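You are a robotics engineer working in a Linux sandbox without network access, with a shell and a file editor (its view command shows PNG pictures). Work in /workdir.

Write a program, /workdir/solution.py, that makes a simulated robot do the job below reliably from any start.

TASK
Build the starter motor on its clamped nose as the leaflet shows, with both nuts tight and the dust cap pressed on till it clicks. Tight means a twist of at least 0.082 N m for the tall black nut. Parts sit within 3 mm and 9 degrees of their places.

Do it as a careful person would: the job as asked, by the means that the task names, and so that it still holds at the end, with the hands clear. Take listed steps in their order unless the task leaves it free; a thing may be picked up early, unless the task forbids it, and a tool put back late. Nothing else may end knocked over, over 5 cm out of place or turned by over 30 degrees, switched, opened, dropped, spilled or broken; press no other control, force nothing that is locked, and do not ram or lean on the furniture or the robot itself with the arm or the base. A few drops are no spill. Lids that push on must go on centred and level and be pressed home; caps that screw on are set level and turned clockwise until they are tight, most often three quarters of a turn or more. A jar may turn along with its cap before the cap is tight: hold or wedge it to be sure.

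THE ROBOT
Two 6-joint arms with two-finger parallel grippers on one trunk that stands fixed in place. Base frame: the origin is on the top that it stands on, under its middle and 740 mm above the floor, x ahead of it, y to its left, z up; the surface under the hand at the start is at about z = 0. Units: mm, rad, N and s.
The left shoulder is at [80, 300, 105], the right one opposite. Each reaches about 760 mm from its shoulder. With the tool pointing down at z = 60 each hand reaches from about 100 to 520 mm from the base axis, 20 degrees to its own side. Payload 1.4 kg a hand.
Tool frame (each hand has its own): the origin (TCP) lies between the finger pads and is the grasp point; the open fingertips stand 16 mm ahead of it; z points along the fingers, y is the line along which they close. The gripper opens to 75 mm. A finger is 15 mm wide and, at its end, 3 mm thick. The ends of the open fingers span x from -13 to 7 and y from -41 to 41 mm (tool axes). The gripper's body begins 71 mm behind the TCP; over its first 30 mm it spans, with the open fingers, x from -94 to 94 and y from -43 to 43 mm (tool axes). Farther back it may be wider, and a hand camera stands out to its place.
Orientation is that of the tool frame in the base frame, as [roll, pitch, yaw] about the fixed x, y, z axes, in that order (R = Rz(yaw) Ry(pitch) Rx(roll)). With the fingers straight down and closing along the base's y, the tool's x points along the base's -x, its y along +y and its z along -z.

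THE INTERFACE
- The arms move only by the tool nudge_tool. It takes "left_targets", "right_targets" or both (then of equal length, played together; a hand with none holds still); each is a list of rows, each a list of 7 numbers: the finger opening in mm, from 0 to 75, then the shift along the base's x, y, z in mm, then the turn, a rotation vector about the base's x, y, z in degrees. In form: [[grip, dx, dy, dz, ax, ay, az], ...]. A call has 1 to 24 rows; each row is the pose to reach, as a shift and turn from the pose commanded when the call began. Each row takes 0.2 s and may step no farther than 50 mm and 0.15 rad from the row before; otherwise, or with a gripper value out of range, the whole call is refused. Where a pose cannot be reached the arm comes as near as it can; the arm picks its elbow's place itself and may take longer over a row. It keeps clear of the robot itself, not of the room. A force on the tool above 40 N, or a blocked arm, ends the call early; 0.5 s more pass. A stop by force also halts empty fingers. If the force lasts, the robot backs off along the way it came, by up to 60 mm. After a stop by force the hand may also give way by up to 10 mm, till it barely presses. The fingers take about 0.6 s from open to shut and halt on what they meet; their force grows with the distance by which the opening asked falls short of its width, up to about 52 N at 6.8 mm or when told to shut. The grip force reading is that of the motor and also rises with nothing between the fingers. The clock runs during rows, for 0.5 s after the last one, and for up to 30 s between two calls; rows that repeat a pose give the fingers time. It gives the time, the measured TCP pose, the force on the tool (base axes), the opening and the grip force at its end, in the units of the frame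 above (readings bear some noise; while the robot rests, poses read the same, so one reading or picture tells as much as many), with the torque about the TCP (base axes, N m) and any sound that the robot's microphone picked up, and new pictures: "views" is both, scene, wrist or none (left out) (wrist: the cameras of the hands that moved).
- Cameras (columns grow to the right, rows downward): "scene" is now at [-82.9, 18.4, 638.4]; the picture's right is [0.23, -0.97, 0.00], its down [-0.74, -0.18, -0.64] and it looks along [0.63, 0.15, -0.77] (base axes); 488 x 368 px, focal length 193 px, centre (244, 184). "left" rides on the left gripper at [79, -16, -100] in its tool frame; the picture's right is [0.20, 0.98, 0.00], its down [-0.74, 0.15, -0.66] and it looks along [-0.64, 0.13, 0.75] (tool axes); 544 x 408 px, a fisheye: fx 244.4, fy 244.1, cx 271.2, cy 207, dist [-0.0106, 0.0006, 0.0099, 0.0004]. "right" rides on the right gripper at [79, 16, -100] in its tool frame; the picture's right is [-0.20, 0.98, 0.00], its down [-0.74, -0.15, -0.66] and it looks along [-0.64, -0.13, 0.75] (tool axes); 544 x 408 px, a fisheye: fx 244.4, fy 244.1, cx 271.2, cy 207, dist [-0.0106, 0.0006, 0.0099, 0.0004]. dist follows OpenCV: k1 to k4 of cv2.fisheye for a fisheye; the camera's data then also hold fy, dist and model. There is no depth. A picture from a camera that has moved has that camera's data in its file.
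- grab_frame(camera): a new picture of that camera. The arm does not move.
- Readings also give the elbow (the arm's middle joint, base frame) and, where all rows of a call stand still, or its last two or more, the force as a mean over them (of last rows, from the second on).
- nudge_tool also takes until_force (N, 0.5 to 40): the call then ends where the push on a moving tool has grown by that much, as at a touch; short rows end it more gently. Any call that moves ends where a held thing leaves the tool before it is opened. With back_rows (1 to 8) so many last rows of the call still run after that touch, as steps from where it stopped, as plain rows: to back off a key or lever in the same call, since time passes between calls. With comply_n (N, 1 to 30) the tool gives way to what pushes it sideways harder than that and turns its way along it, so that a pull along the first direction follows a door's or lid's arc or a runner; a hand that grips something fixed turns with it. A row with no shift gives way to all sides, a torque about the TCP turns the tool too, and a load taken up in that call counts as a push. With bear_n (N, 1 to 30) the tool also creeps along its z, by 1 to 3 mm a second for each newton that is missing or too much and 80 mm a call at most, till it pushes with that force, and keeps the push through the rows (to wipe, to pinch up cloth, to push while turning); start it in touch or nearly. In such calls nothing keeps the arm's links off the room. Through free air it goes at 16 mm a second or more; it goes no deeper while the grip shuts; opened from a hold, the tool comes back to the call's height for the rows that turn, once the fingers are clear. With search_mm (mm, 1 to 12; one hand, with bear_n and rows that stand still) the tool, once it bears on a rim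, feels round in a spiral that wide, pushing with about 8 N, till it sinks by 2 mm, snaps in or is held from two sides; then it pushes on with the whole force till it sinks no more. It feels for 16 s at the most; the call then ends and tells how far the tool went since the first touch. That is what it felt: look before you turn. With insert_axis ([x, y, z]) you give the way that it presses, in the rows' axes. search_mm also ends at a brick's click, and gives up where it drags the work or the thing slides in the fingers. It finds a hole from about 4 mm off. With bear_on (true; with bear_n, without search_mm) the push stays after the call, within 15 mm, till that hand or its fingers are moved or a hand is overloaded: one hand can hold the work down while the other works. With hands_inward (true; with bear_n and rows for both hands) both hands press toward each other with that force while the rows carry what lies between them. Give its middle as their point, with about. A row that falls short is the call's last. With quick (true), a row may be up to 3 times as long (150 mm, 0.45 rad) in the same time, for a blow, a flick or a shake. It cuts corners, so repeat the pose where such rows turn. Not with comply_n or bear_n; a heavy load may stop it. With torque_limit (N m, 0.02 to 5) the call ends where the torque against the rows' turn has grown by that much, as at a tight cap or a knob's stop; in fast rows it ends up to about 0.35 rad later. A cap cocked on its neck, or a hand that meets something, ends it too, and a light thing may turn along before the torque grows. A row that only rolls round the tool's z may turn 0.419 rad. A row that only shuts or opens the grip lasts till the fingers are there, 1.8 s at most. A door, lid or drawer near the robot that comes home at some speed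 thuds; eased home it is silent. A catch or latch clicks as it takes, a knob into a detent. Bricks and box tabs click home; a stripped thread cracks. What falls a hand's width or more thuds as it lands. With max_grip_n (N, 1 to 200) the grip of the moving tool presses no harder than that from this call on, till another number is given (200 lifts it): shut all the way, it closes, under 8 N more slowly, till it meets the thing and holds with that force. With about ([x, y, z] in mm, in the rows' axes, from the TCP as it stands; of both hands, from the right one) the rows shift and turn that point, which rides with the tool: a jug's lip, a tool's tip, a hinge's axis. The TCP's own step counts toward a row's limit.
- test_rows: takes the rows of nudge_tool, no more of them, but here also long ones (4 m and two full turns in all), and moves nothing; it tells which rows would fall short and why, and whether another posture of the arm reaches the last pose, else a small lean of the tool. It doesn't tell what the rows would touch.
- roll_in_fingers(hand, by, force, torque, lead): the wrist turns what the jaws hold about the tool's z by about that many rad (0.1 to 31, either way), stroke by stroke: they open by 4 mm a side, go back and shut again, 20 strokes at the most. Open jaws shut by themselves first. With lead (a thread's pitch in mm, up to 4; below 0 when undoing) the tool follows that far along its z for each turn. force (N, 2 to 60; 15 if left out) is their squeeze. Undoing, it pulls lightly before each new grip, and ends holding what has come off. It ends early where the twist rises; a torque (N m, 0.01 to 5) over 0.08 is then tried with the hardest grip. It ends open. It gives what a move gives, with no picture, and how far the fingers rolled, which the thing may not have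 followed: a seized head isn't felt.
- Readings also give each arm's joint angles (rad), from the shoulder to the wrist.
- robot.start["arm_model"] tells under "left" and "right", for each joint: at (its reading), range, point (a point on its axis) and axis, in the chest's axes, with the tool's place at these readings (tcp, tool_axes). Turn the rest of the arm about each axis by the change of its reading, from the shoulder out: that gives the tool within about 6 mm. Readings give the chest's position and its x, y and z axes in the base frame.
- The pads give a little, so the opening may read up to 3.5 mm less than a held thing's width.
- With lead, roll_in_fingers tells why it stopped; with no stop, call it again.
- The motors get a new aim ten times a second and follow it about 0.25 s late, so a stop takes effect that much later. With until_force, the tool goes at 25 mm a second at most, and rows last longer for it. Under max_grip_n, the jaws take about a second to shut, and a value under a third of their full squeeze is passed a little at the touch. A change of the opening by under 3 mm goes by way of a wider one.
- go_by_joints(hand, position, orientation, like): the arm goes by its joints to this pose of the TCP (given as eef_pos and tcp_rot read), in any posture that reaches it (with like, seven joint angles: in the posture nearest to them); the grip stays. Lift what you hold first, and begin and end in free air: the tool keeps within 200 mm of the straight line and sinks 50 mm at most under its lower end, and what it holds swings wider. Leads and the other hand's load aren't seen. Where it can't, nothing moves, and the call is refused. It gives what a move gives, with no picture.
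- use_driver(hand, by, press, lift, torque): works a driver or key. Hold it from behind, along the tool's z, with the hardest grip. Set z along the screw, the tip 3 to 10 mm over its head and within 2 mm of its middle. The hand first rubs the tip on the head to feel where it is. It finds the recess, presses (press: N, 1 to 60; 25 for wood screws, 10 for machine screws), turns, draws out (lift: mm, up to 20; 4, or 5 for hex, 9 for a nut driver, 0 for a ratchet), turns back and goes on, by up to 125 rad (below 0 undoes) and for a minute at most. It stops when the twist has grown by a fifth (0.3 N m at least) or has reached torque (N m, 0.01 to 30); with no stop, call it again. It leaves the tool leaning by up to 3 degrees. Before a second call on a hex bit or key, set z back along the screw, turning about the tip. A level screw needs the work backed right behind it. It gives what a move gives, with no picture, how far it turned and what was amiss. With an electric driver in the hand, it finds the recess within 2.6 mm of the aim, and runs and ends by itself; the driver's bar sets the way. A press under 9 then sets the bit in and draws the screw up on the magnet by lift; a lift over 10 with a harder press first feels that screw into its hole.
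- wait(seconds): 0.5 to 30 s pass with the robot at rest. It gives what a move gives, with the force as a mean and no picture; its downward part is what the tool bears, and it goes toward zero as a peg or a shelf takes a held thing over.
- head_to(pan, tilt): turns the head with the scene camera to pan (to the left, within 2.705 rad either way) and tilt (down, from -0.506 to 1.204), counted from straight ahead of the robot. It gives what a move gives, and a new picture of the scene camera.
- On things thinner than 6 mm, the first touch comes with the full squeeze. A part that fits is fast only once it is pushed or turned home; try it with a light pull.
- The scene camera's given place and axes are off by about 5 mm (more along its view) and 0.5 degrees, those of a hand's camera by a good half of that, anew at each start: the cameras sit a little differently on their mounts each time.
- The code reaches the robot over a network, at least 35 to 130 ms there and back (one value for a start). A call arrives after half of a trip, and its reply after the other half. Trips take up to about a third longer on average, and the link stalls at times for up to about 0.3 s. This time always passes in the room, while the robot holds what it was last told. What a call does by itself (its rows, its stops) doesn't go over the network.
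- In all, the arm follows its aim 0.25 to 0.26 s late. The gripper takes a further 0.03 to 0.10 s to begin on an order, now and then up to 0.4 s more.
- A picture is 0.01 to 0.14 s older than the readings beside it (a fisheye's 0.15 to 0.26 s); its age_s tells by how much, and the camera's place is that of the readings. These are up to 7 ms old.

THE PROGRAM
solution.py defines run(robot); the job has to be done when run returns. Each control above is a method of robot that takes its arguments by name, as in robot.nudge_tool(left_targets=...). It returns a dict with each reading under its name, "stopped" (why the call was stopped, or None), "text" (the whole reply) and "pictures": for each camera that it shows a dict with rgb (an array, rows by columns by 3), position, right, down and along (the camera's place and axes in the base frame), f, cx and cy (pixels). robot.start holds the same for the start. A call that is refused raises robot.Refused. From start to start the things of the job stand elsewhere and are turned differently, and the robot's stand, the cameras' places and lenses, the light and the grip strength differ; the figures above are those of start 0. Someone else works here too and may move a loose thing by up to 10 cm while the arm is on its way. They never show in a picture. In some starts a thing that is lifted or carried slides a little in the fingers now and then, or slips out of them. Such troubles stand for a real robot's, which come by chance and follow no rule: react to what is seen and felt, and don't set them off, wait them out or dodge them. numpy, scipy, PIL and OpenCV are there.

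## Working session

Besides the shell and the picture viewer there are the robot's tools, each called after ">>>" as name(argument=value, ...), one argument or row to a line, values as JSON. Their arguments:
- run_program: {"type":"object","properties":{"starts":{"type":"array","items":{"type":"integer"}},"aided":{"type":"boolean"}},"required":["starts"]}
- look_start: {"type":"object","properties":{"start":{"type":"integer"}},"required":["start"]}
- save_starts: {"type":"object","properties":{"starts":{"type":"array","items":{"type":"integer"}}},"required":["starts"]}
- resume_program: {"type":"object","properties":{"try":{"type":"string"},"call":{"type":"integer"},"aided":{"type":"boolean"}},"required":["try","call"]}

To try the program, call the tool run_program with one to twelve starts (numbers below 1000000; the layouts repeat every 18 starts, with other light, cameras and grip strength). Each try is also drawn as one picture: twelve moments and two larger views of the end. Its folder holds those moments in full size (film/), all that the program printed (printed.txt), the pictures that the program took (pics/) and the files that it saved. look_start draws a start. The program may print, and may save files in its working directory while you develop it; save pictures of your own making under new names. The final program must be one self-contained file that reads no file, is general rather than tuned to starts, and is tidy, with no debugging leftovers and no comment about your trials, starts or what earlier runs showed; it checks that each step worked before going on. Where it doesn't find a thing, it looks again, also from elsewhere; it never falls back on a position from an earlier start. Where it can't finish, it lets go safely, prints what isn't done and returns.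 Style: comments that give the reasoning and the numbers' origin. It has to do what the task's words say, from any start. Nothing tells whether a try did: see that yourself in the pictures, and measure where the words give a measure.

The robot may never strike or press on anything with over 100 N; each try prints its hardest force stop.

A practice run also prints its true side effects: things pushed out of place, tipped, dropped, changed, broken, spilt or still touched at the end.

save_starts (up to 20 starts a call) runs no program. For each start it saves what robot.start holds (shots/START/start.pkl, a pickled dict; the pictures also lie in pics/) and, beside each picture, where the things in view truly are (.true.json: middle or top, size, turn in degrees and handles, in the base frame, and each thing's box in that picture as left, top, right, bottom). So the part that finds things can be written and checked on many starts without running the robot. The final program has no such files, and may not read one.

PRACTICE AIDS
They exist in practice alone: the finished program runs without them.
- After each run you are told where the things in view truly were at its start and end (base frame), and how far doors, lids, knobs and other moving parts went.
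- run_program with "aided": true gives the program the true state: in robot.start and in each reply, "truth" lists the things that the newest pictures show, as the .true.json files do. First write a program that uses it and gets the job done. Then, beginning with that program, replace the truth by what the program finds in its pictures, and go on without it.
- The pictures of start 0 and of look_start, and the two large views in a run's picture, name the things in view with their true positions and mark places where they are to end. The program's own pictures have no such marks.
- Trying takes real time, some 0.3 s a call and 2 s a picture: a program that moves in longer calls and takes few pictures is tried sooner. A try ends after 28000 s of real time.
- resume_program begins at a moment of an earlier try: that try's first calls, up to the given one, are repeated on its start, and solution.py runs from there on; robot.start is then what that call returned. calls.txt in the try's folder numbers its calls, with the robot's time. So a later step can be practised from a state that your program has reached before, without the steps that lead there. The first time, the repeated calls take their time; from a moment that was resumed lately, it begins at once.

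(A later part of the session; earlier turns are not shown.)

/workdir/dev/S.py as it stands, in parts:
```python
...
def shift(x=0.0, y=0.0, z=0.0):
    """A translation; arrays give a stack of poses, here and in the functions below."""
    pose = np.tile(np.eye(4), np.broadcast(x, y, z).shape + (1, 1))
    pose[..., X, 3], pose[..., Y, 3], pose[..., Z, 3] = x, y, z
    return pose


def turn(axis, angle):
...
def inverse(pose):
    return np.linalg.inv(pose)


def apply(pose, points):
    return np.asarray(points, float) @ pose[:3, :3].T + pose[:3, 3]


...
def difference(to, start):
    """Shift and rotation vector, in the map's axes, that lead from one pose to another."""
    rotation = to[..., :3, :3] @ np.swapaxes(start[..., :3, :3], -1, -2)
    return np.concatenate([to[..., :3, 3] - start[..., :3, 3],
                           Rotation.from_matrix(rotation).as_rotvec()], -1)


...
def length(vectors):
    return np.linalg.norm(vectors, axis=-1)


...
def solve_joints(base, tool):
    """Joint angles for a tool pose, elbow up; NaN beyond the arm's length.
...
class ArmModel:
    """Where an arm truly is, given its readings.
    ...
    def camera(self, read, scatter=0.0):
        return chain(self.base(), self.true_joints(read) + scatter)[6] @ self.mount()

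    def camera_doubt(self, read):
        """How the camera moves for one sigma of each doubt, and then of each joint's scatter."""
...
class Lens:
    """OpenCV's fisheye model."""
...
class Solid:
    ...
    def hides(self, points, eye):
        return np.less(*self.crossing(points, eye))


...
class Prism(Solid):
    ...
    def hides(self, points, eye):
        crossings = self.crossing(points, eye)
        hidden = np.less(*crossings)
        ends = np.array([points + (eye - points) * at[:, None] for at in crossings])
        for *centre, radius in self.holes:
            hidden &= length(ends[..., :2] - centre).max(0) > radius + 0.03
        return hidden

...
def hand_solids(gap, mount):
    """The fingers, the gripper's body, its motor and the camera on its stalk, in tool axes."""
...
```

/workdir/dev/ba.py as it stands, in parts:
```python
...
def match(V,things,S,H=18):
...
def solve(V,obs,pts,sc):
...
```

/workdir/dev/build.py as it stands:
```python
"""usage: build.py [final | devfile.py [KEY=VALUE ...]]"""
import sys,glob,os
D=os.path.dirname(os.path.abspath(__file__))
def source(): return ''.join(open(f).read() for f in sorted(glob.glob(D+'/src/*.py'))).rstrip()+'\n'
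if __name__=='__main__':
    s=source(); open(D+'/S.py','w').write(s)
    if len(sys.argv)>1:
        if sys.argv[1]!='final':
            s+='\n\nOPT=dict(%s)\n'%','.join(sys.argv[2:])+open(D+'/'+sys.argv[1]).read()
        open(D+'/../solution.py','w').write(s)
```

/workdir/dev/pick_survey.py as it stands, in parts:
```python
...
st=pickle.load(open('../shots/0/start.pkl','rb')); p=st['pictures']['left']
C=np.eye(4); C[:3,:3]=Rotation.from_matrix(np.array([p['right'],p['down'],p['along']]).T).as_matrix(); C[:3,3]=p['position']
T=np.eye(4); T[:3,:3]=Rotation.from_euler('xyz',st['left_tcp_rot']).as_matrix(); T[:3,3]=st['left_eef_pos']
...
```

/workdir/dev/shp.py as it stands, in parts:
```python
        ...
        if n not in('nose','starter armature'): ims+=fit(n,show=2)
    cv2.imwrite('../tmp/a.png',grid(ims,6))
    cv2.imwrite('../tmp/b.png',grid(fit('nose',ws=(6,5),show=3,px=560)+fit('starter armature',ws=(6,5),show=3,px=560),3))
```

View /workdir/tmp/a.png

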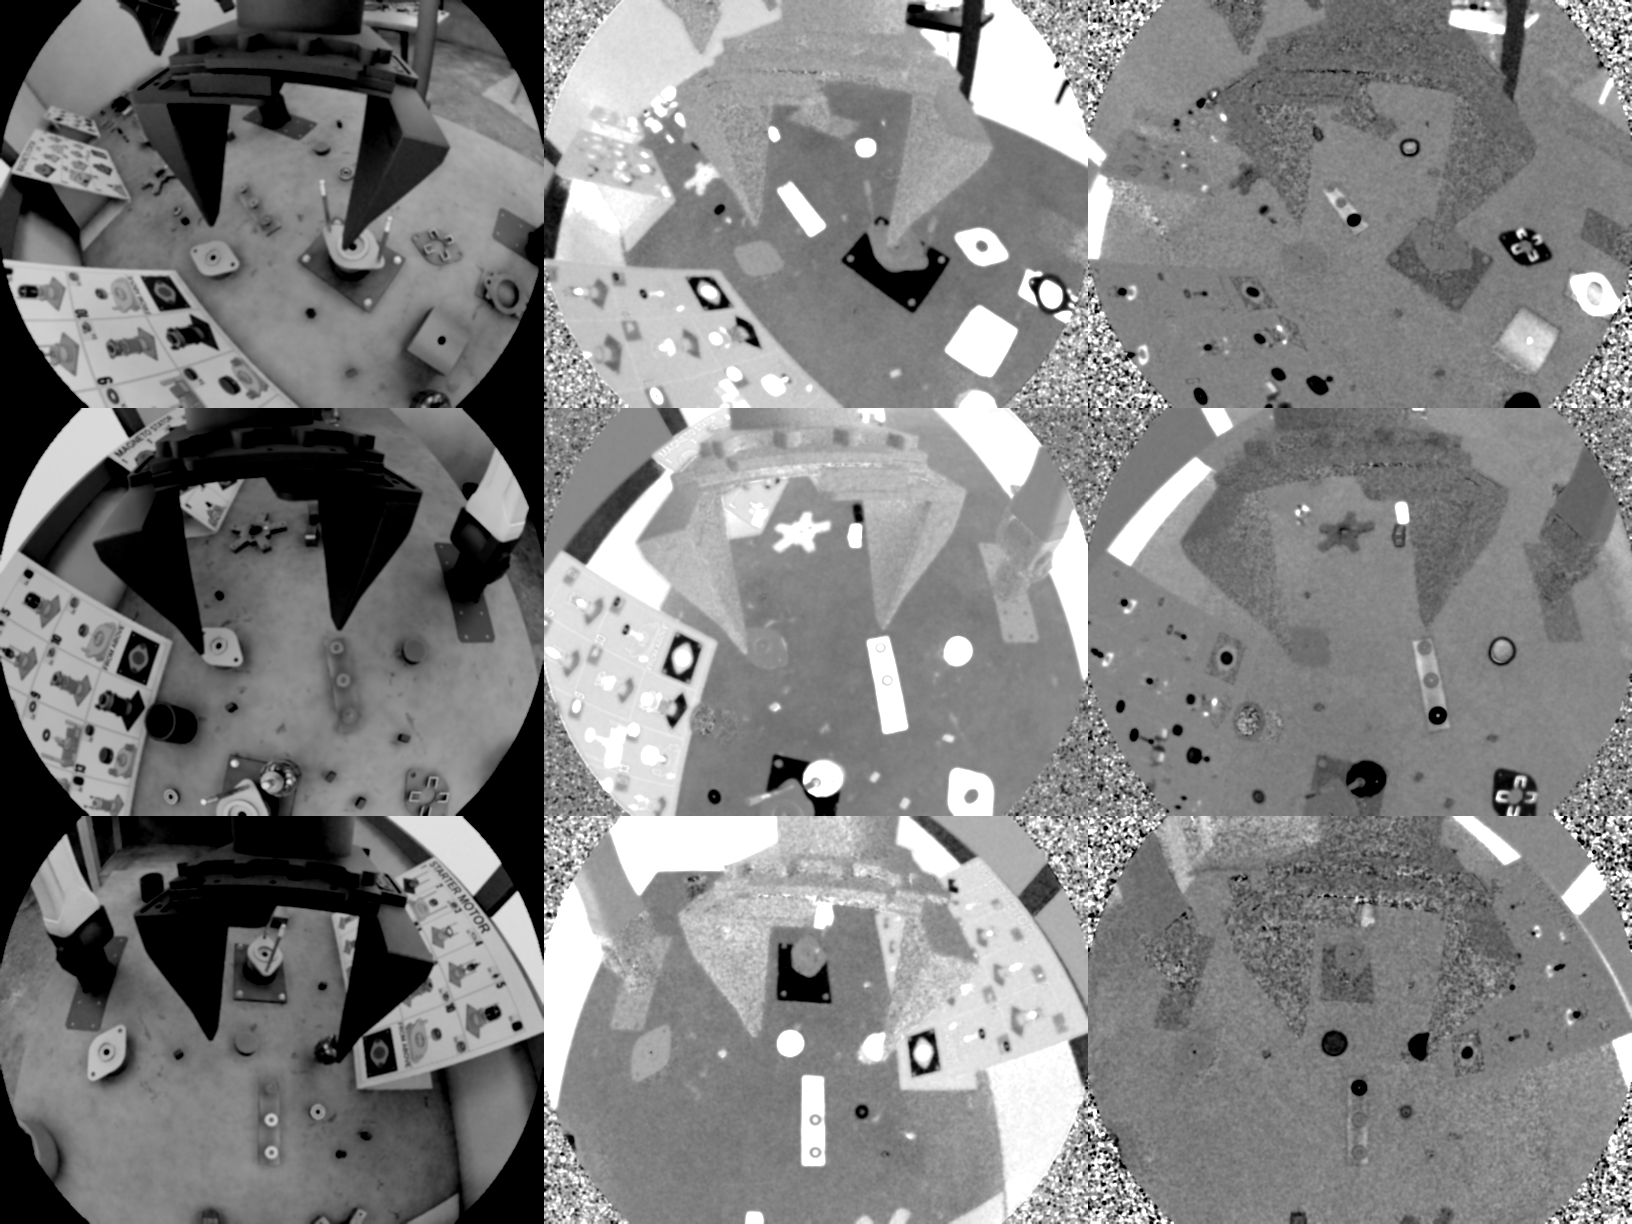

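```bash
cd /workdir/dev && cat > src/d_views.py <<'EOF'
# ---------------------------------------------------------------------------------------------
# Pictures, and calibration on the bench top
# ---------------------------------------------------------------------------------------------
MAP_LOW, MAP_HIGH = np.array([-96.0, -720.0]), np.array([768.0, 720.0])    # all within reach
# Lightness, warmth (red over blue) and greenness, from the logarithms of red, green and blue.
# Shading and exposure change only the first; a colour cast adds a constant to the others.
TONES = np.float32([[1 / 3, 1 / 3, 1 / 3], [1, 0, -1], [-0.5, 1, -0.5]])


def map_grid(cell, z=0.0):
    """The middles of the map's cells, indexed by x, then y."""
    xs, ys = (np.arange(low + cell / 2, high, cell) for low, high in zip(MAP_LOW, MAP_HIGH))
    return np.stack(np.broadcast_arrays(xs[:, None], ys, z), -1)


def blur(image, sigma):
    image = np.asarray(image, np.float32)
    if sigma < 8:
        return cv2.GaussianBlur(image, (0, 0), sigma)
    small = cv2.resize(image, None, fx=0.25, fy=0.25, interpolation=cv2.INTER_AREA)
    return cv2.resize(blur(small, sigma / 4), image.shape[1::-1])


def grown(mask, cells):
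    """The mask, grown by so many cells or, below zero, shrunk."""
    disc = cv2.getStructuringElement(cv2.MORPH_ELLIPSE, (2 * abs(cells) + 1,) * 2)
    return (cv2.dilate if cells > 0 else cv2.erode)(mask.astype(np.uint8), disc) > 0


def sample(image, pixels, how=cv2.INTER_LINEAR):
    """The image's values at a 2-D array of pixel positions; zero outside it."""
    return cv2.remap(image, pixels.astype(np.float32), None, how)


def camera_pose(picture):
    pose = shift(*picture["position"])
    axes = np.array([picture[axis] for axis in ("right", "down", "along")]).T
    pose[:3, :3] = Rotation.from_matrix(axes).as_matrix()
    return pose


class View:
    """A hand camera's picture and the best estimate of where it was taken."""

    def __init__(self, picture, model, gap):
        self.rgb = np.ascontiguousarray(picture["rgb"])
        self.lens, self.model, self.gap = Lens(picture), model, gap
        self.read = solve_joints(model.nominal_base, camera_pose(picture) @ inverse(model.nominal_mount))
        self.pose = model.camera(self.read)
        self.hand = hand_solids(gap, model.nominal_mount)[:4]
        self.clear = self.clear_pixels(margin=6).astype(np.uint8)
        self.tones = self.bench = None

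    @property
    def eye(self):
        return self.pose[:3, 3]

    @property
    def tool(self):
        return self.pose @ inverse(self.model.mount())

    def project(self, points):
        return self.lens.project(apply(inverse(self.pose), points))

    def clear_pixels(self, margin):
        """The pixels inside the image circle that the hand doesn't cover."""
        step = 4
        rows, columns = self.rgb.shape[:2]
        pixels = np.stack(np.meshgrid(np.arange(1.5, columns, step), np.arange(1.5, rows, step)), -1)
        mount = self.model.mount()
        far = apply(mount, 500 * self.lens.rays(pixels.reshape(-1, 2)))
        covered = np.any([solid.hides(far, mount[:3, 3]) for solid in self.hand], 0)
        covered = covered.reshape(pixels.shape[:2]) | (length(pixels - self.lens.centre) > columns / 2)
        return ~grown(np.kron(covered, np.ones((step, step), bool)), margin)

    def sees(self, points):
        pixels = self.project(points).reshape(1, -1, 2)
        return sample(self.clear, pixels, cv2.INTER_NEAREST).reshape(np.shape(points)[:-1]) > 0

    def raw_tones(self):
        return cv2.transform(np.log(blur(self.rgb, 0.8) + 4), TONES)

    def find_bench(self, tint):
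        """Marks the pixels that show bare bench, and restates the tones as against the bench's.

        The bench's warmth varies by about 0.015; that of the greyest part lies 0.06 above it."""
        tones = self.raw_tones() - np.float32([0, *tint])
        bench = (self.clear > 0) & (abs(tones[..., 1]) < 0.035) & (abs(tones[..., 2]) < 0.02)
        tones[..., 0] -= np.median(tones[bench if bench.sum() > 500 else self.clear > 0, 0])
        bench = grown(bench & (abs(tones[..., 0] + 0.15) < 0.5), -1)[..., None]
        tones -= blur(tones * bench, 20) / (blur(bench[..., 0], 20)[..., None] + 0.01)
        self.tones = tones.astype(np.float16)
        self.bench = (self.clear > 0) & (abs(tones + (0.1, 0, 0)) < (0.35, 0.04, 0.025)).all(2)

    def ground_pixels(self, cell, z=0.0):
        """Where the map's cells show in the picture, and how many mm a pixel spans there."""
        coarse = map_grid(6, z)
        size = ((MAP_HIGH - MAP_LOW)[::-1] / cell).round().astype(int)
        grain = length(coarse - self.eye) ** 2 / max(self.eye[Z] - z, 1) / self.lens.focal[0]
        return (cv2.resize(self.project(coarse).astype(np.float32), size),
                cv2.resize(grain.astype(np.float32), size))

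    def texture(self, cell, rough):
        """The bench's mottling seen from straight above, and its sharpness (zero if unseen).

        A rough match may use the low things on the bench too, which show from farther off."""
        bench = grown(self.bench, -1)
        mask = grown(grown(bench, 24), -24) & self.clear if rough else grown(grown(bench, 3), -6)
        pixels, grain = self.ground_pixels(cell)
        seen = (sample(mask.astype(np.uint8), pixels, cv2.INTER_NEAREST) > 0) & (grain < 1.9 * cell)
        tones = self.tones.astype(np.float32).clip(-0.3, 0.3)
        shade = sample(blur(tones[..., 0] - tones[..., 1], 0.4 * cell / grain.min()), pixels) * seen
        fine, broad = (blur(shade, sigma) / (blur(seen, sigma) + 1e-4) for sigma in (0.9, 4.5))
        return (128 + 900 * (fine - broad) * seen).clip(0, 255).astype(np.uint8), seen / grain


class Mosaic:
    """The bench's mottling as all the survey's views show it. It stands in for a view from
    straight above whose place is beyond doubt."""
    CELL = 1.5
    pose = shift(z=1e5)

    def __init__(self, views):
        total = weights = 1e-6
        for view in views:
            image, sharpness = view.texture(self.CELL, False)
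            total = total + (image - np.float32(128)) * sharpness ** 3
            weights = weights + sharpness ** 3
        self.seen = weights > 0.01
        self.image = (128 + self.seen * total / weights).astype(np.uint8)

    def texture(self, cell, rough):
        return self.image, self.seen * np.float32(10)


def best_match(image, patch):
    """The offset of the patch from the middle of the image, in cells; None if it isn't there."""
    scores = cv2.matchTemplate(image, patch, cv2.TM_CCOEFF_NORMED)
    i, j = np.unravel_index(scores.argmax(), scores.shape)
    if scores[i, j] < 0.62 or min(i, j) == 0 or max(i, j) == len(scores) - 1:
        return None
    near = scores[i - 1:i + 2, j - 1:j + 2].astype(float)
    twist = (near[0, 0] + near[2, 2] - near[0, 2] - near[2, 0]) / 4
    curvature = np.array([[near[:, 1] @ (1, -2, 1), twist], [twist, near[1] @ (1, -2, 1)]])
    if np.linalg.det(curvature) < 0.05 * np.trace(curvature) ** 2 + 1e-9:       # a mere line
        return None
    slope = np.array([near[2, 1] - near[0, 1], near[1, 2] - near[1, 0]]) / 2
    return np.array([i, j]) - len(scores) // 2 - np.linalg.solve(curvature, slope)


def match_textures(views, cell, search):
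    """Spots of the bench seen in two views: the two views' numbers and the rays to each spot."""
    half, reach = 13, round(search / cell)
    spots = np.argwhere(np.ones(map_grid(cell * half).shape[:2])) * half
    images, sharpness = [], []
    for view in views:
        image, sharp = view.texture(cell, rough=search > 20)
        whole = cv2.blur(np.float32(sharp > 0), (2 * half + 1,) * 2) > 0.85
        images.append(np.pad(image, half + reach, constant_values=128))
        sharpness.append((sharp * whole)[spots[:, 0], spots[:, 1]])
    pairs, cells = [], []
    for spot, sharp in zip(spots, np.transpose(sharpness)):
        first, *others = np.argsort(-sharp)[:max(1, np.count_nonzero(sharp))]
        window = tuple(slice(start, start + 2 * (half + reach) + 1) for start in spot)
        for other in others:
            offset = best_match(images[other][window], images[first][window][reach:-reach, reach:-reach])
            if offset is not None:
                pairs.append((first, other))
                cells.append((spot, spot + offset))
    pairs = np.array(pairs, int).reshape(-1, 2)
    ground = np.pad(MAP_LOW + (np.reshape(cells, (-1, 2, 2)) + 0.5) * cell, ((0, 0), (0, 0), (0, 1)))
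    poses = np.array([view.pose for view in views])[pairs]
    return pairs, np.einsum("nkji,nkj->nki", poses[..., :3, :3], ground - poses[..., :3, 3])


def calibrate(views, passes, mosaic=None):
    """Adjusts the arms' errors and the views' places till they agree on the bench's mottling.

    Each pass gives the size of a cell, how far to search and the error to expect of a match."""
    models = list(dict.fromkeys(view.model for view in views))
    priors = [model.errors for model in models]
    size = len(ArmModel.USUAL)
    shared = np.arange(size * len(models)).reshape(-1, size)
    own = shared.size + np.arange(6 * len(views)).reshape(-1, 6)
    unknowns = np.zeros(shared.size + own.size)
    information = np.eye(len(unknowns))
    everything = views + ([mosaic] if mosaic else [])
    effects = np.zeros((len(everything), 6, len(unknowns)))
    for cell, search, error in passes:
        for view, effect, columns in zip(views, effects, own):
            effect[:, np.r_[shared[models.index(view.model)], columns]] = view.model.camera_doubt(view.read)
        pairs, rays = match_textures(everything, cell, search)
        if len(pairs) < 6:
            break
        for tolerance in np.geomspace(max(search / 2, error), error, 7):
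            poses = np.array([view.pose for view in everything])[pairs]
            sight = np.einsum("nkij,nkj->nki", poses[..., :3, :3], rays)
            sight *= -poses[..., Z, 3:] / sight[..., Z:]
            ground = poses[..., :2, 3] + sight[..., :2]
            misses = ground[:, 0] - ground[:, 1]
            slide = np.eye(3)[:2] - sight[..., :2, None] / sight[..., Z:, None] * (0, 0, 1)
            slopes = np.zeros((len(pairs), 2, len(everything), 6))
            for end, sign in enumerate((1, -1)):
                slopes[np.arange(len(pairs)), :, pairs[:, end]] = sign * np.concatenate(
                    [slide[:, end], np.cross(sight[:, end, None], slide[:, end])], -1)
            weights = np.repeat(1 / error / (1 + (length(misses) / tolerance) ** 2), 2)
            slopes = slopes.reshape(len(weights), -1) * weights[:, None]
            effect = effects.reshape(-1, len(unknowns))
            information = np.eye(len(unknowns)) + effect.T @ (slopes.T @ slopes) @ effect
            gradient = unknowns + effect.T @ (slopes.T @ (misses.ravel() * weights))
            unknowns -= np.linalg.solve(information, gradient)
            for model, prior, columns in zip(models, priors, shared):
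                model.errors = prior + model.doubt @ unknowns[columns]
            for view, columns in zip(views, own):
                view.pose = view.model.camera(view.read, ArmModel.SCATTER * unknowns[columns])
    for model, columns in zip(models, shared):
        model.doubt = model.doubt @ np.linalg.cholesky(inverse(information)[np.ix_(columns, columns)])


def bench_tint(views):
    """The bench's warmth and greenness in one camera: it fills most of the space before the robot."""
    ground = map_grid(12).reshape(-1, 3)
    ground = ground[(abs(ground[:, :2] - (290, 0)) < (150, 300)).all(1)]
    tones = [sample(view.raw_tones(), view.project(ground)[None])[0, view.sees(ground)] for view in views]
    return np.median(np.vstack(tones), 0)[1:]


EOF
cat > surv.py <<'EOF'
import build; open('S.py','w').write(build.source())
from S import *
import S, pickle, time, sys
np.set_printoptions(suppress=True,linewidth=200,precision=2)
def read_pose(r,side):
    T=shift(*r[side+'_eef_pos']); T[:3,:3]=Rotation.from_euler('xyz',r[side+'_tcp_rot']).as_matrix(); return T
def load(s,run='006'):
    L=pickle.load(open(f'../runs/{run}_start{s}/log.pkl','rb')); st=L[0]
    M={x:ArmModel(x,inverse(read_pose(st,x))@camera_pose(st['pictures'][x])) for x in('left','right')}
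    V=[View(st['pictures'][x],M[x],75) for x in M]+[View(r['pictures'][r['side']],M[r['side']],75) for r in L[1:-1]]
    tr={(t['name'],*t['centre']):t for r in L for t in r.get('truth',[])}
    for m in M.values():
        m.tint=bench_tint([v for v in V if v.model is m])
    for v in V: v.find_bench(v.model.tint)
    return M,V,list(tr.values())
def stats(V,cell=1.5,search=4):
    pairs,rays=match_textures(V,cell,search); poses=np.array([v.pose for v in V])[pairs]
    s=np.einsum("nkij,nkj->nki", poses[..., :3, :3], rays); s*=-poses[...,2,3:]/s[...,2:]; g=poses[...,:2,3]+s[...,:2]; e=length(g[:,0]-g[:,1])
    return len(e),np.median(e).round(2),(e<1).mean().round(2),np.bincount(pairs[e<1].ravel(),minlength=len(V))
if __name__=='__main__':
    for s in map(int,sys.argv[1:]):
        t=time.time(); M,V,tr=load(s); t1=time.time()
        calibrate(V,[(3,60,5),(3,24,3),(1.5,9,1),(1.5,4,.6)]); t2=time.time()
        print(s,round(t1-t,1),round(t2-t1,1),*stats(V))
        for m in M.values(): print('   ',m.errors[:6]*1000,m.errors[6:9],m.errors[9:11]*1000,m.errors[12:15],m.errors[15:18]*1000,length(m.doubt)[12:15])
        pickle.dump((M,V,tr),open(f'../tmp/S{s}.pkl','wb'))
EOF
export OMP_NUM_THREADS=1; python surv.py 0 1 2 3 4 5 > ../tmp/o1 2>&1 & sleep 2; python surv.py 6 7 8 9 10 11; wait; cat ../tmp/o1
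```

```text
6 1.1 7.4 3504 0.56 0.78 [142 435  11 120  59  81  80 245 111 170 211 148 142  65   0 160 314 169 365 217 266 265 390 340 320 257 191 178]
    [-38.52  -2.63   6.29 -20.16 -45.33  -5.44] [-0.67 -1.52 -0.3 ] [ -6.28 -10.06] [ 2.59 -0.79 -1.58] [-3.08 -1.57 -2.05] [0.42 0.35 0.4 ]
    [-26.78   1.63  12.69  58.64   1.15  60.8 ] [ 0.67  1.52 -3.54] [  0.84 -17.41] [2.88 2.68 2.78] [-2.91 -2.01 -1.19] [0.37 0.22 0.29]
7 0.8 6.4 4188 0.42 0.84 [218 722  33 175  49  99 110 265 251 348 363 211 116 104  13 145 379 226 476 274 436 291 386 314 293 292 249 222]
    [37.52  8.29  1.66 53.31 14.99 19.47] [ 0.83 -0.58 -2.36] [ -0.66 -15.16] [3.42 0.9  1.04] [ 0.   -0.78 -1.14] [0.39 0.28 0.34]
    [ 40.05   3.67   4.26 -45.39  17.33  18.33] [-0.83  0.58 -1.69] [  1.15 -18.81] [-0.11  2.13 -3.36] [-2.61 -1.39 -0.85] [0.38 0.2  0.29]
8 0.8 6.1 3069 0.61 0.72 [188 136  74 228 159  84 120 386 202 180 191 299 214 102 128  47 121  95  87  97 166 178 219 129 279 139  48 100]
    [-27.24  10.29   3.   -25.16  -5.51   3.17] [-0.58  0.42  0.16] [ -0.49 -21.35] [ 1.04  1.76 -6.25] [-0.69  2.59  2.11] [0.39 0.27 0.34]
    [-25.43   6.72  13.05  32.93  -8.24  -1.11] [ 0.58 -0.42 -2.15] [ -3.87 -21.81] [0.86 0.16 3.06] [-5.27  4.04  3.33] [0.38 0.29 0.35]
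9 0.9 7.3 3597 0.58 0.75 [254 523  42  88  48  70  87 212  94 147 114 113 102  54  10 128 347 175 381 227 412 279 221 270 273 328 203 180]
    [ -8.29  12.19  13.69  13.6  -28.7  -12.03] [-0.1  -0.93 -1.38] [ -2.74 -27.71] [ 1.91  2.07 -2.93] [-2.58  3.58  2.44] [0.41 0.34 0.39]
    [ 1.11 -1.08  8.86 15.12  1.84  2.63] [ 0.1   0.93 -2.29] [ -2.27 -13.05] [-2.3  -2.32 -0.24] [-1.31 -0.66 -0.01] [0.39 0.23 0.31]
10 0.9 6.8 3774 0.52 0.79 [183 555  75 176  94 222 214 267 181 272 226 212 204 158  17 111 230 165 364 207 277 225 316 241 252 220 152 158]
    [ -9.63   6.14   9.01 -42.48 -14.08  43.12] [-0.14 -3.99  0.15] [ -0.55 -21.26] [ 0.31  0.65 -3.01] [-7.88 -2.35 -1.28] [0.39 0.27 0.34]
    [ -4.64   0.57   9.47 -25.6   21.84 -13.65] [ 0.14  3.99 -0.14] [  3.27 -13.3 ] [0.4  0.2  1.64] [ 1.57 -1.95 -2.03] [0.38 0.23 0.32]
11 1.0 7.5 3789 0.47 0.81 [207 541  18 142  54 130 134 191 159 246 208 214 196  90   6 154 285 194 401 275 349 252 326 210 372 347 193 224]
    [ 4.76  5.46  0.72  9.14  4.88 43.14] [-0.03  0.69 -1.86] [  0.13 -17.11] [ 0.83  3.51 -6.53] [-0.48 -1.61 -0.74] [0.4  0.3  0.36]
    [ -7.23   0.7    3.56  -5.18 -33.92  33.77] [ 0.03 -0.69 -1.05] [ -3.88 -11.79] [ 0.73 -0.56  2.04] [ 1.17 -3.32 -2.4 ] [0.38 0.21 0.29]
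0 0.9 6.7 3510 0.54 0.77 [224 556  25 102  42  54  71 308 204 319 207 183 100  79  13  92 304 154 261 258 321 229 272 183 205 345 185 130]
    [  2.59  -3.39   1.16 -52.57   6.    12.83] [-0.03 -0.5  -0.38] [-0.61 -7.04] [ 3.41 -0.74  2.26] [ 0.34  0.54 -0.11] [0.39 0.31 0.36]
    [-11.29  -0.51  -0.51 -48.39 -44.58 -49.05] [ 0.03  0.5  -1.34] [ -6.01 -11.76] [-1.21 -0.88  1.3 ] [-2.34  4.7   3.44] [0.38 0.25 0.32]
1 0.9 5.3 2589 0.62 0.73 [151 398  70  84  33  83  84 141 107 266 121 173  68  59  24 129 167 114 132 194 188 123 159 173 141 162 103 113]
    [-22.16   3.53   3.49 -18.31   8.28 -19.64] [-0.51  1.68  0.34] [  2.68 -14.38] [ 3.81  2.57 -0.22] [-0.55 -1.62 -2.72] [0.39 0.32 0.37]
    [-27.49   7.19  15.74  40.62 -24.92 -58.61] [ 0.51 -1.68 -2.11] [  5.13 -22.24] [ 1.56 -1.65 -1.17] [-5.31 -1.51 -2.81] [0.4  0.26 0.33]
2 0.9 6.5 4109 0.45 0.82 [257 423  81 194 159 134 148 251 199 447 207 387 212  88  62 104 306 230 338 184 383 289 247 266 447 366 158 203]
    [53.07  8.16 14.02 38.3  14.14 83.73] [ 1.12 -0.78 -2.49] [  3.42 -21.7 ] [-1.21 -1.93  2.2 ] [-1.6   0.47  2.29] [0.38 0.26 0.3 ]
    [ 44.86   6.02   0.11 -67.34   4.24  44.35] [-1.12  0.78  0.07] [  0.5  -17.53] [-1.18 -0.09 -4.59] [-0.63 -0.36  0.77] [0.39 0.21 0.3 ]
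3 0.8 6.9 4228 0.41 0.86 [308 673  69 111  84 261 153 376 216 296 231 276 211 153  19 181 422 231 493 273 311 245 295 250 278 363 250 219]
    [ -9.44   3.36  -0.31 -14.84  -0.15  14.64] [-0.06 -0.84 -2.08] [ -0.74 -15.92] [-0.11 -2.7  -2.61] [-2.7   0.24  0.57] [0.4  0.27 0.33]
    [-2.99  7.55  5.47 10.47 27.8  33.55] [ 0.06  0.84 -2.12] [  2.28 -20.54] [ 1.51  2.01 -0.77] [-3.16 -1.78 -1.24] [0.37 0.2  0.29]
4 1.0 6.7 4017 0.49 0.81 [205 477  50 246  64 166 138 377 196 340 169 278 256 152   7 139 278 181 392 276 273 265 314 271 224 345 207 200]
    [-6.88  5.34  8.16 -6.69 -2.98 -3.6 ] [-0.17  0.61 -2.03] [ -1.58 -18.73] [-1.11  1.79  0.27] [-0.08 -1.87 -1.47] [0.39 0.28 0.34]
    [-11.78   8.89   2.24  21.97 -19.08  69.21] [ 0.17 -0.61 -2.91] [ -0.86 -18.21] [ 3.09 -2.35  0.01] [-5.22  0.44  0.96] [0.38 0.22 0.29]
5 0.9 7.8 4169 0.38 0.86 [332 663  57 210  91 231 184 403 211 270 273 258 265 175  21 153 385 221 473 255 288 181 338 243 331 265 223 210]
    [-21.79   6.4    7.55 -40.8   -1.36 -45.19] [-0.33 -3.21 -1.73] [  2.84 -24.24] [-1.6   0.51  0.52] [-0.33  0.49 -0.07] [0.38 0.26 0.33]
    [ -9.68  14.39   7.82  15.01  47.4  -90.3 ] [ 0.33  3.21 -1.31] [  6.35 -24.27] [-0.51 -0.41  3.44] [-2.86  0.43 -1.18] [0.37 0.2  0.27]
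```

```bash
cd /workdir/dev && cat > t.py <<'EOF'
from surv import *
for s in (0,3,7,11):
    M,V,tr=pickle.load(open(f'../tmp/S{s}.pkl','rb')); W=pickle.load(open(f'../tmp/W{s}.pkl','rb')); mo=Mosaic(V)
    print(s,'mount',[difference(M[x].mount(),[w for w in W if w['side']==x][0]['Xt'])*[1,1,1,1e3,1e3,1e3] for x in M])
    def report(P):
        E=np.array([w['E'] for w in W]); P=np.array(P); a=P[:,0,3]+1j*P[:,1,3]; b=E[:,0,3]+1j*E[:,1,3]; ang=np.angle(np.vdot(b-b.mean(),a-a.mean())); t=a.mean()-b.mean()*np.exp(1j*ang)
        A=shift(t.real,t.imag)@turn(Z,ang); d=difference(P,A@E)*[1,1,1,1e3,1e3,1e3]; print('  mean',d.mean(0),'std',d.std(0),'max',abs(d).max(0)); return A
    report([View(w['r']['pictures'][w['side']],M[w['side']],75).pose for w in W])
    P=[]; t=time.time(); C=[]
    for w in W:
        v=View(w['r']['pictures'][w['side']],M[w['side']],75); v.find_bench(v.model.tint); calibrate([v],[(1.5,6,.8)],mo); P.append(v.pose); v.tag=w['tag']; C.append(v)
    A=report(P); print('  ',(time.time()-t)/len(W),'mount',[difference(M[x].mount(),[w for w in W if w['side']==x][0]['Xt'])*[1,1,1,1e3,1e3,1e3] for x in M])
    for v,w in zip(C,W): v.E=A@w['E']
    pickle.dump((C,A),open(f'../tmp/C{s}.pkl','wb'))
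cv2.imwrite('../tmp/a.png',mo.image[::-1,::-1])
EOF
export OMP_NUM_THREADS=1; python t.py | sed 's/array//g'
```

```text
0 mount [([-0.28,  0.39, -0.09,  0.89, -1.66, -0.34]), ([-1.05,  0.33, -1.46, -2.85, -2.25,  0.21])]
  mean [ 0.   -0.   -0.94 -0.29  1.57 -1.18] std [0.54 1.01 0.45 2.08 2.06 1.99] max [1.08 2.3  2.06 4.95 5.66 4.69]
  mean [ 0.   -0.   -0.66  0.19  0.55 -0.52] std [0.42 0.73 0.4  1.54 2.09 1.07] max [1.21 1.55 1.68 3.2  5.81 3.18]
   0.11271583557128906 mount [([-0.03,  0.29, -0.1 ,  0.9 , -1.81, -0.33]), ([-1.24,  0.25, -0.87, -2.29, -2.35,  0.2 ])]
3 mount [([ 0.41,  0.18,  0.55, -0.9 , -0.64,  1.51]), ([-0.47,  0.92, -0.81,  3.17,  0.68, -0.94])]
  mean [-0.   -0.   -0.28 -0.36 -0.27 -0.34] std [0.5  0.69 0.26 1.42 1.92 2.36] max [1.   1.28 0.88 3.03 4.25 5.66]
  mean [-0.   -0.   -0.18  0.07 -0.53 -0.5 ] std [0.35 0.55 0.2  1.39 1.14 1.72] max [1.08 1.1  0.74 4.14 3.12 3.63]
   0.11432669957478842 mount [([ 0.43,  0.08,  0.78, -0.78, -0.7 ,  1.53]), ([-0.47,  0.88, -0.62,  2.8 ,  0.6 , -0.94])]
7 mount [([-0.58,  0.87,  1.05,  0.69, -1.65, -0.3 ]), ([-1.01,  0.33, -0.82,  1.8 , -1.22,  0.26])]
  mean [ 0.   -0.   -0.54 -2.14 -0.85 -0.29] std [0.54 0.82 0.37 2.71 1.88 2.58] max [1.61 2.09 1.52 7.83 4.55 6.13]
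  mean [ 0.   -0.   -0.37 -1.7  -1.44  0.41] std [0.29 0.61 0.38 2.28 1.57 1.52] max [0.91 1.14 1.42 6.74 4.99 3.5 ]
   0.1099421637398856 mount [([-0.46,  0.72,  0.93,  1.02, -1.2 , -0.29]), ([-1.05,  0.3 , -0.5 ,  1.68, -1.62,  0.26])]
11 mount [([-0.5 , -0.48, -1.44, -0.34, -0.85, -0.47]), ([ 0.72,  0.37, -0.7 ,  1.66,  0.65,  0.02])]
  mean [-0.    0.   -0.59 -1.08 -0.43 -0.51] std [0.59 0.73 0.53 1.61 1.67 2.17] max [1.93 1.83 1.7  4.93 5.33 5.4 ]
  mean [ 0.    0.   -0.31 -0.46 -0.85  0.06] std [0.34 0.34 0.3  1.58 1.56 1.13] max [0.96 0.91 1.18 4.6  4.63 3.01]
   0.10629829493435947 mount [([-0.65, -0.43, -1.03, -0.22, -0.41, -0.48]), ([ 0.66,  0.25, -0.14,  1.8 ,  0.12,  0.03])]
```

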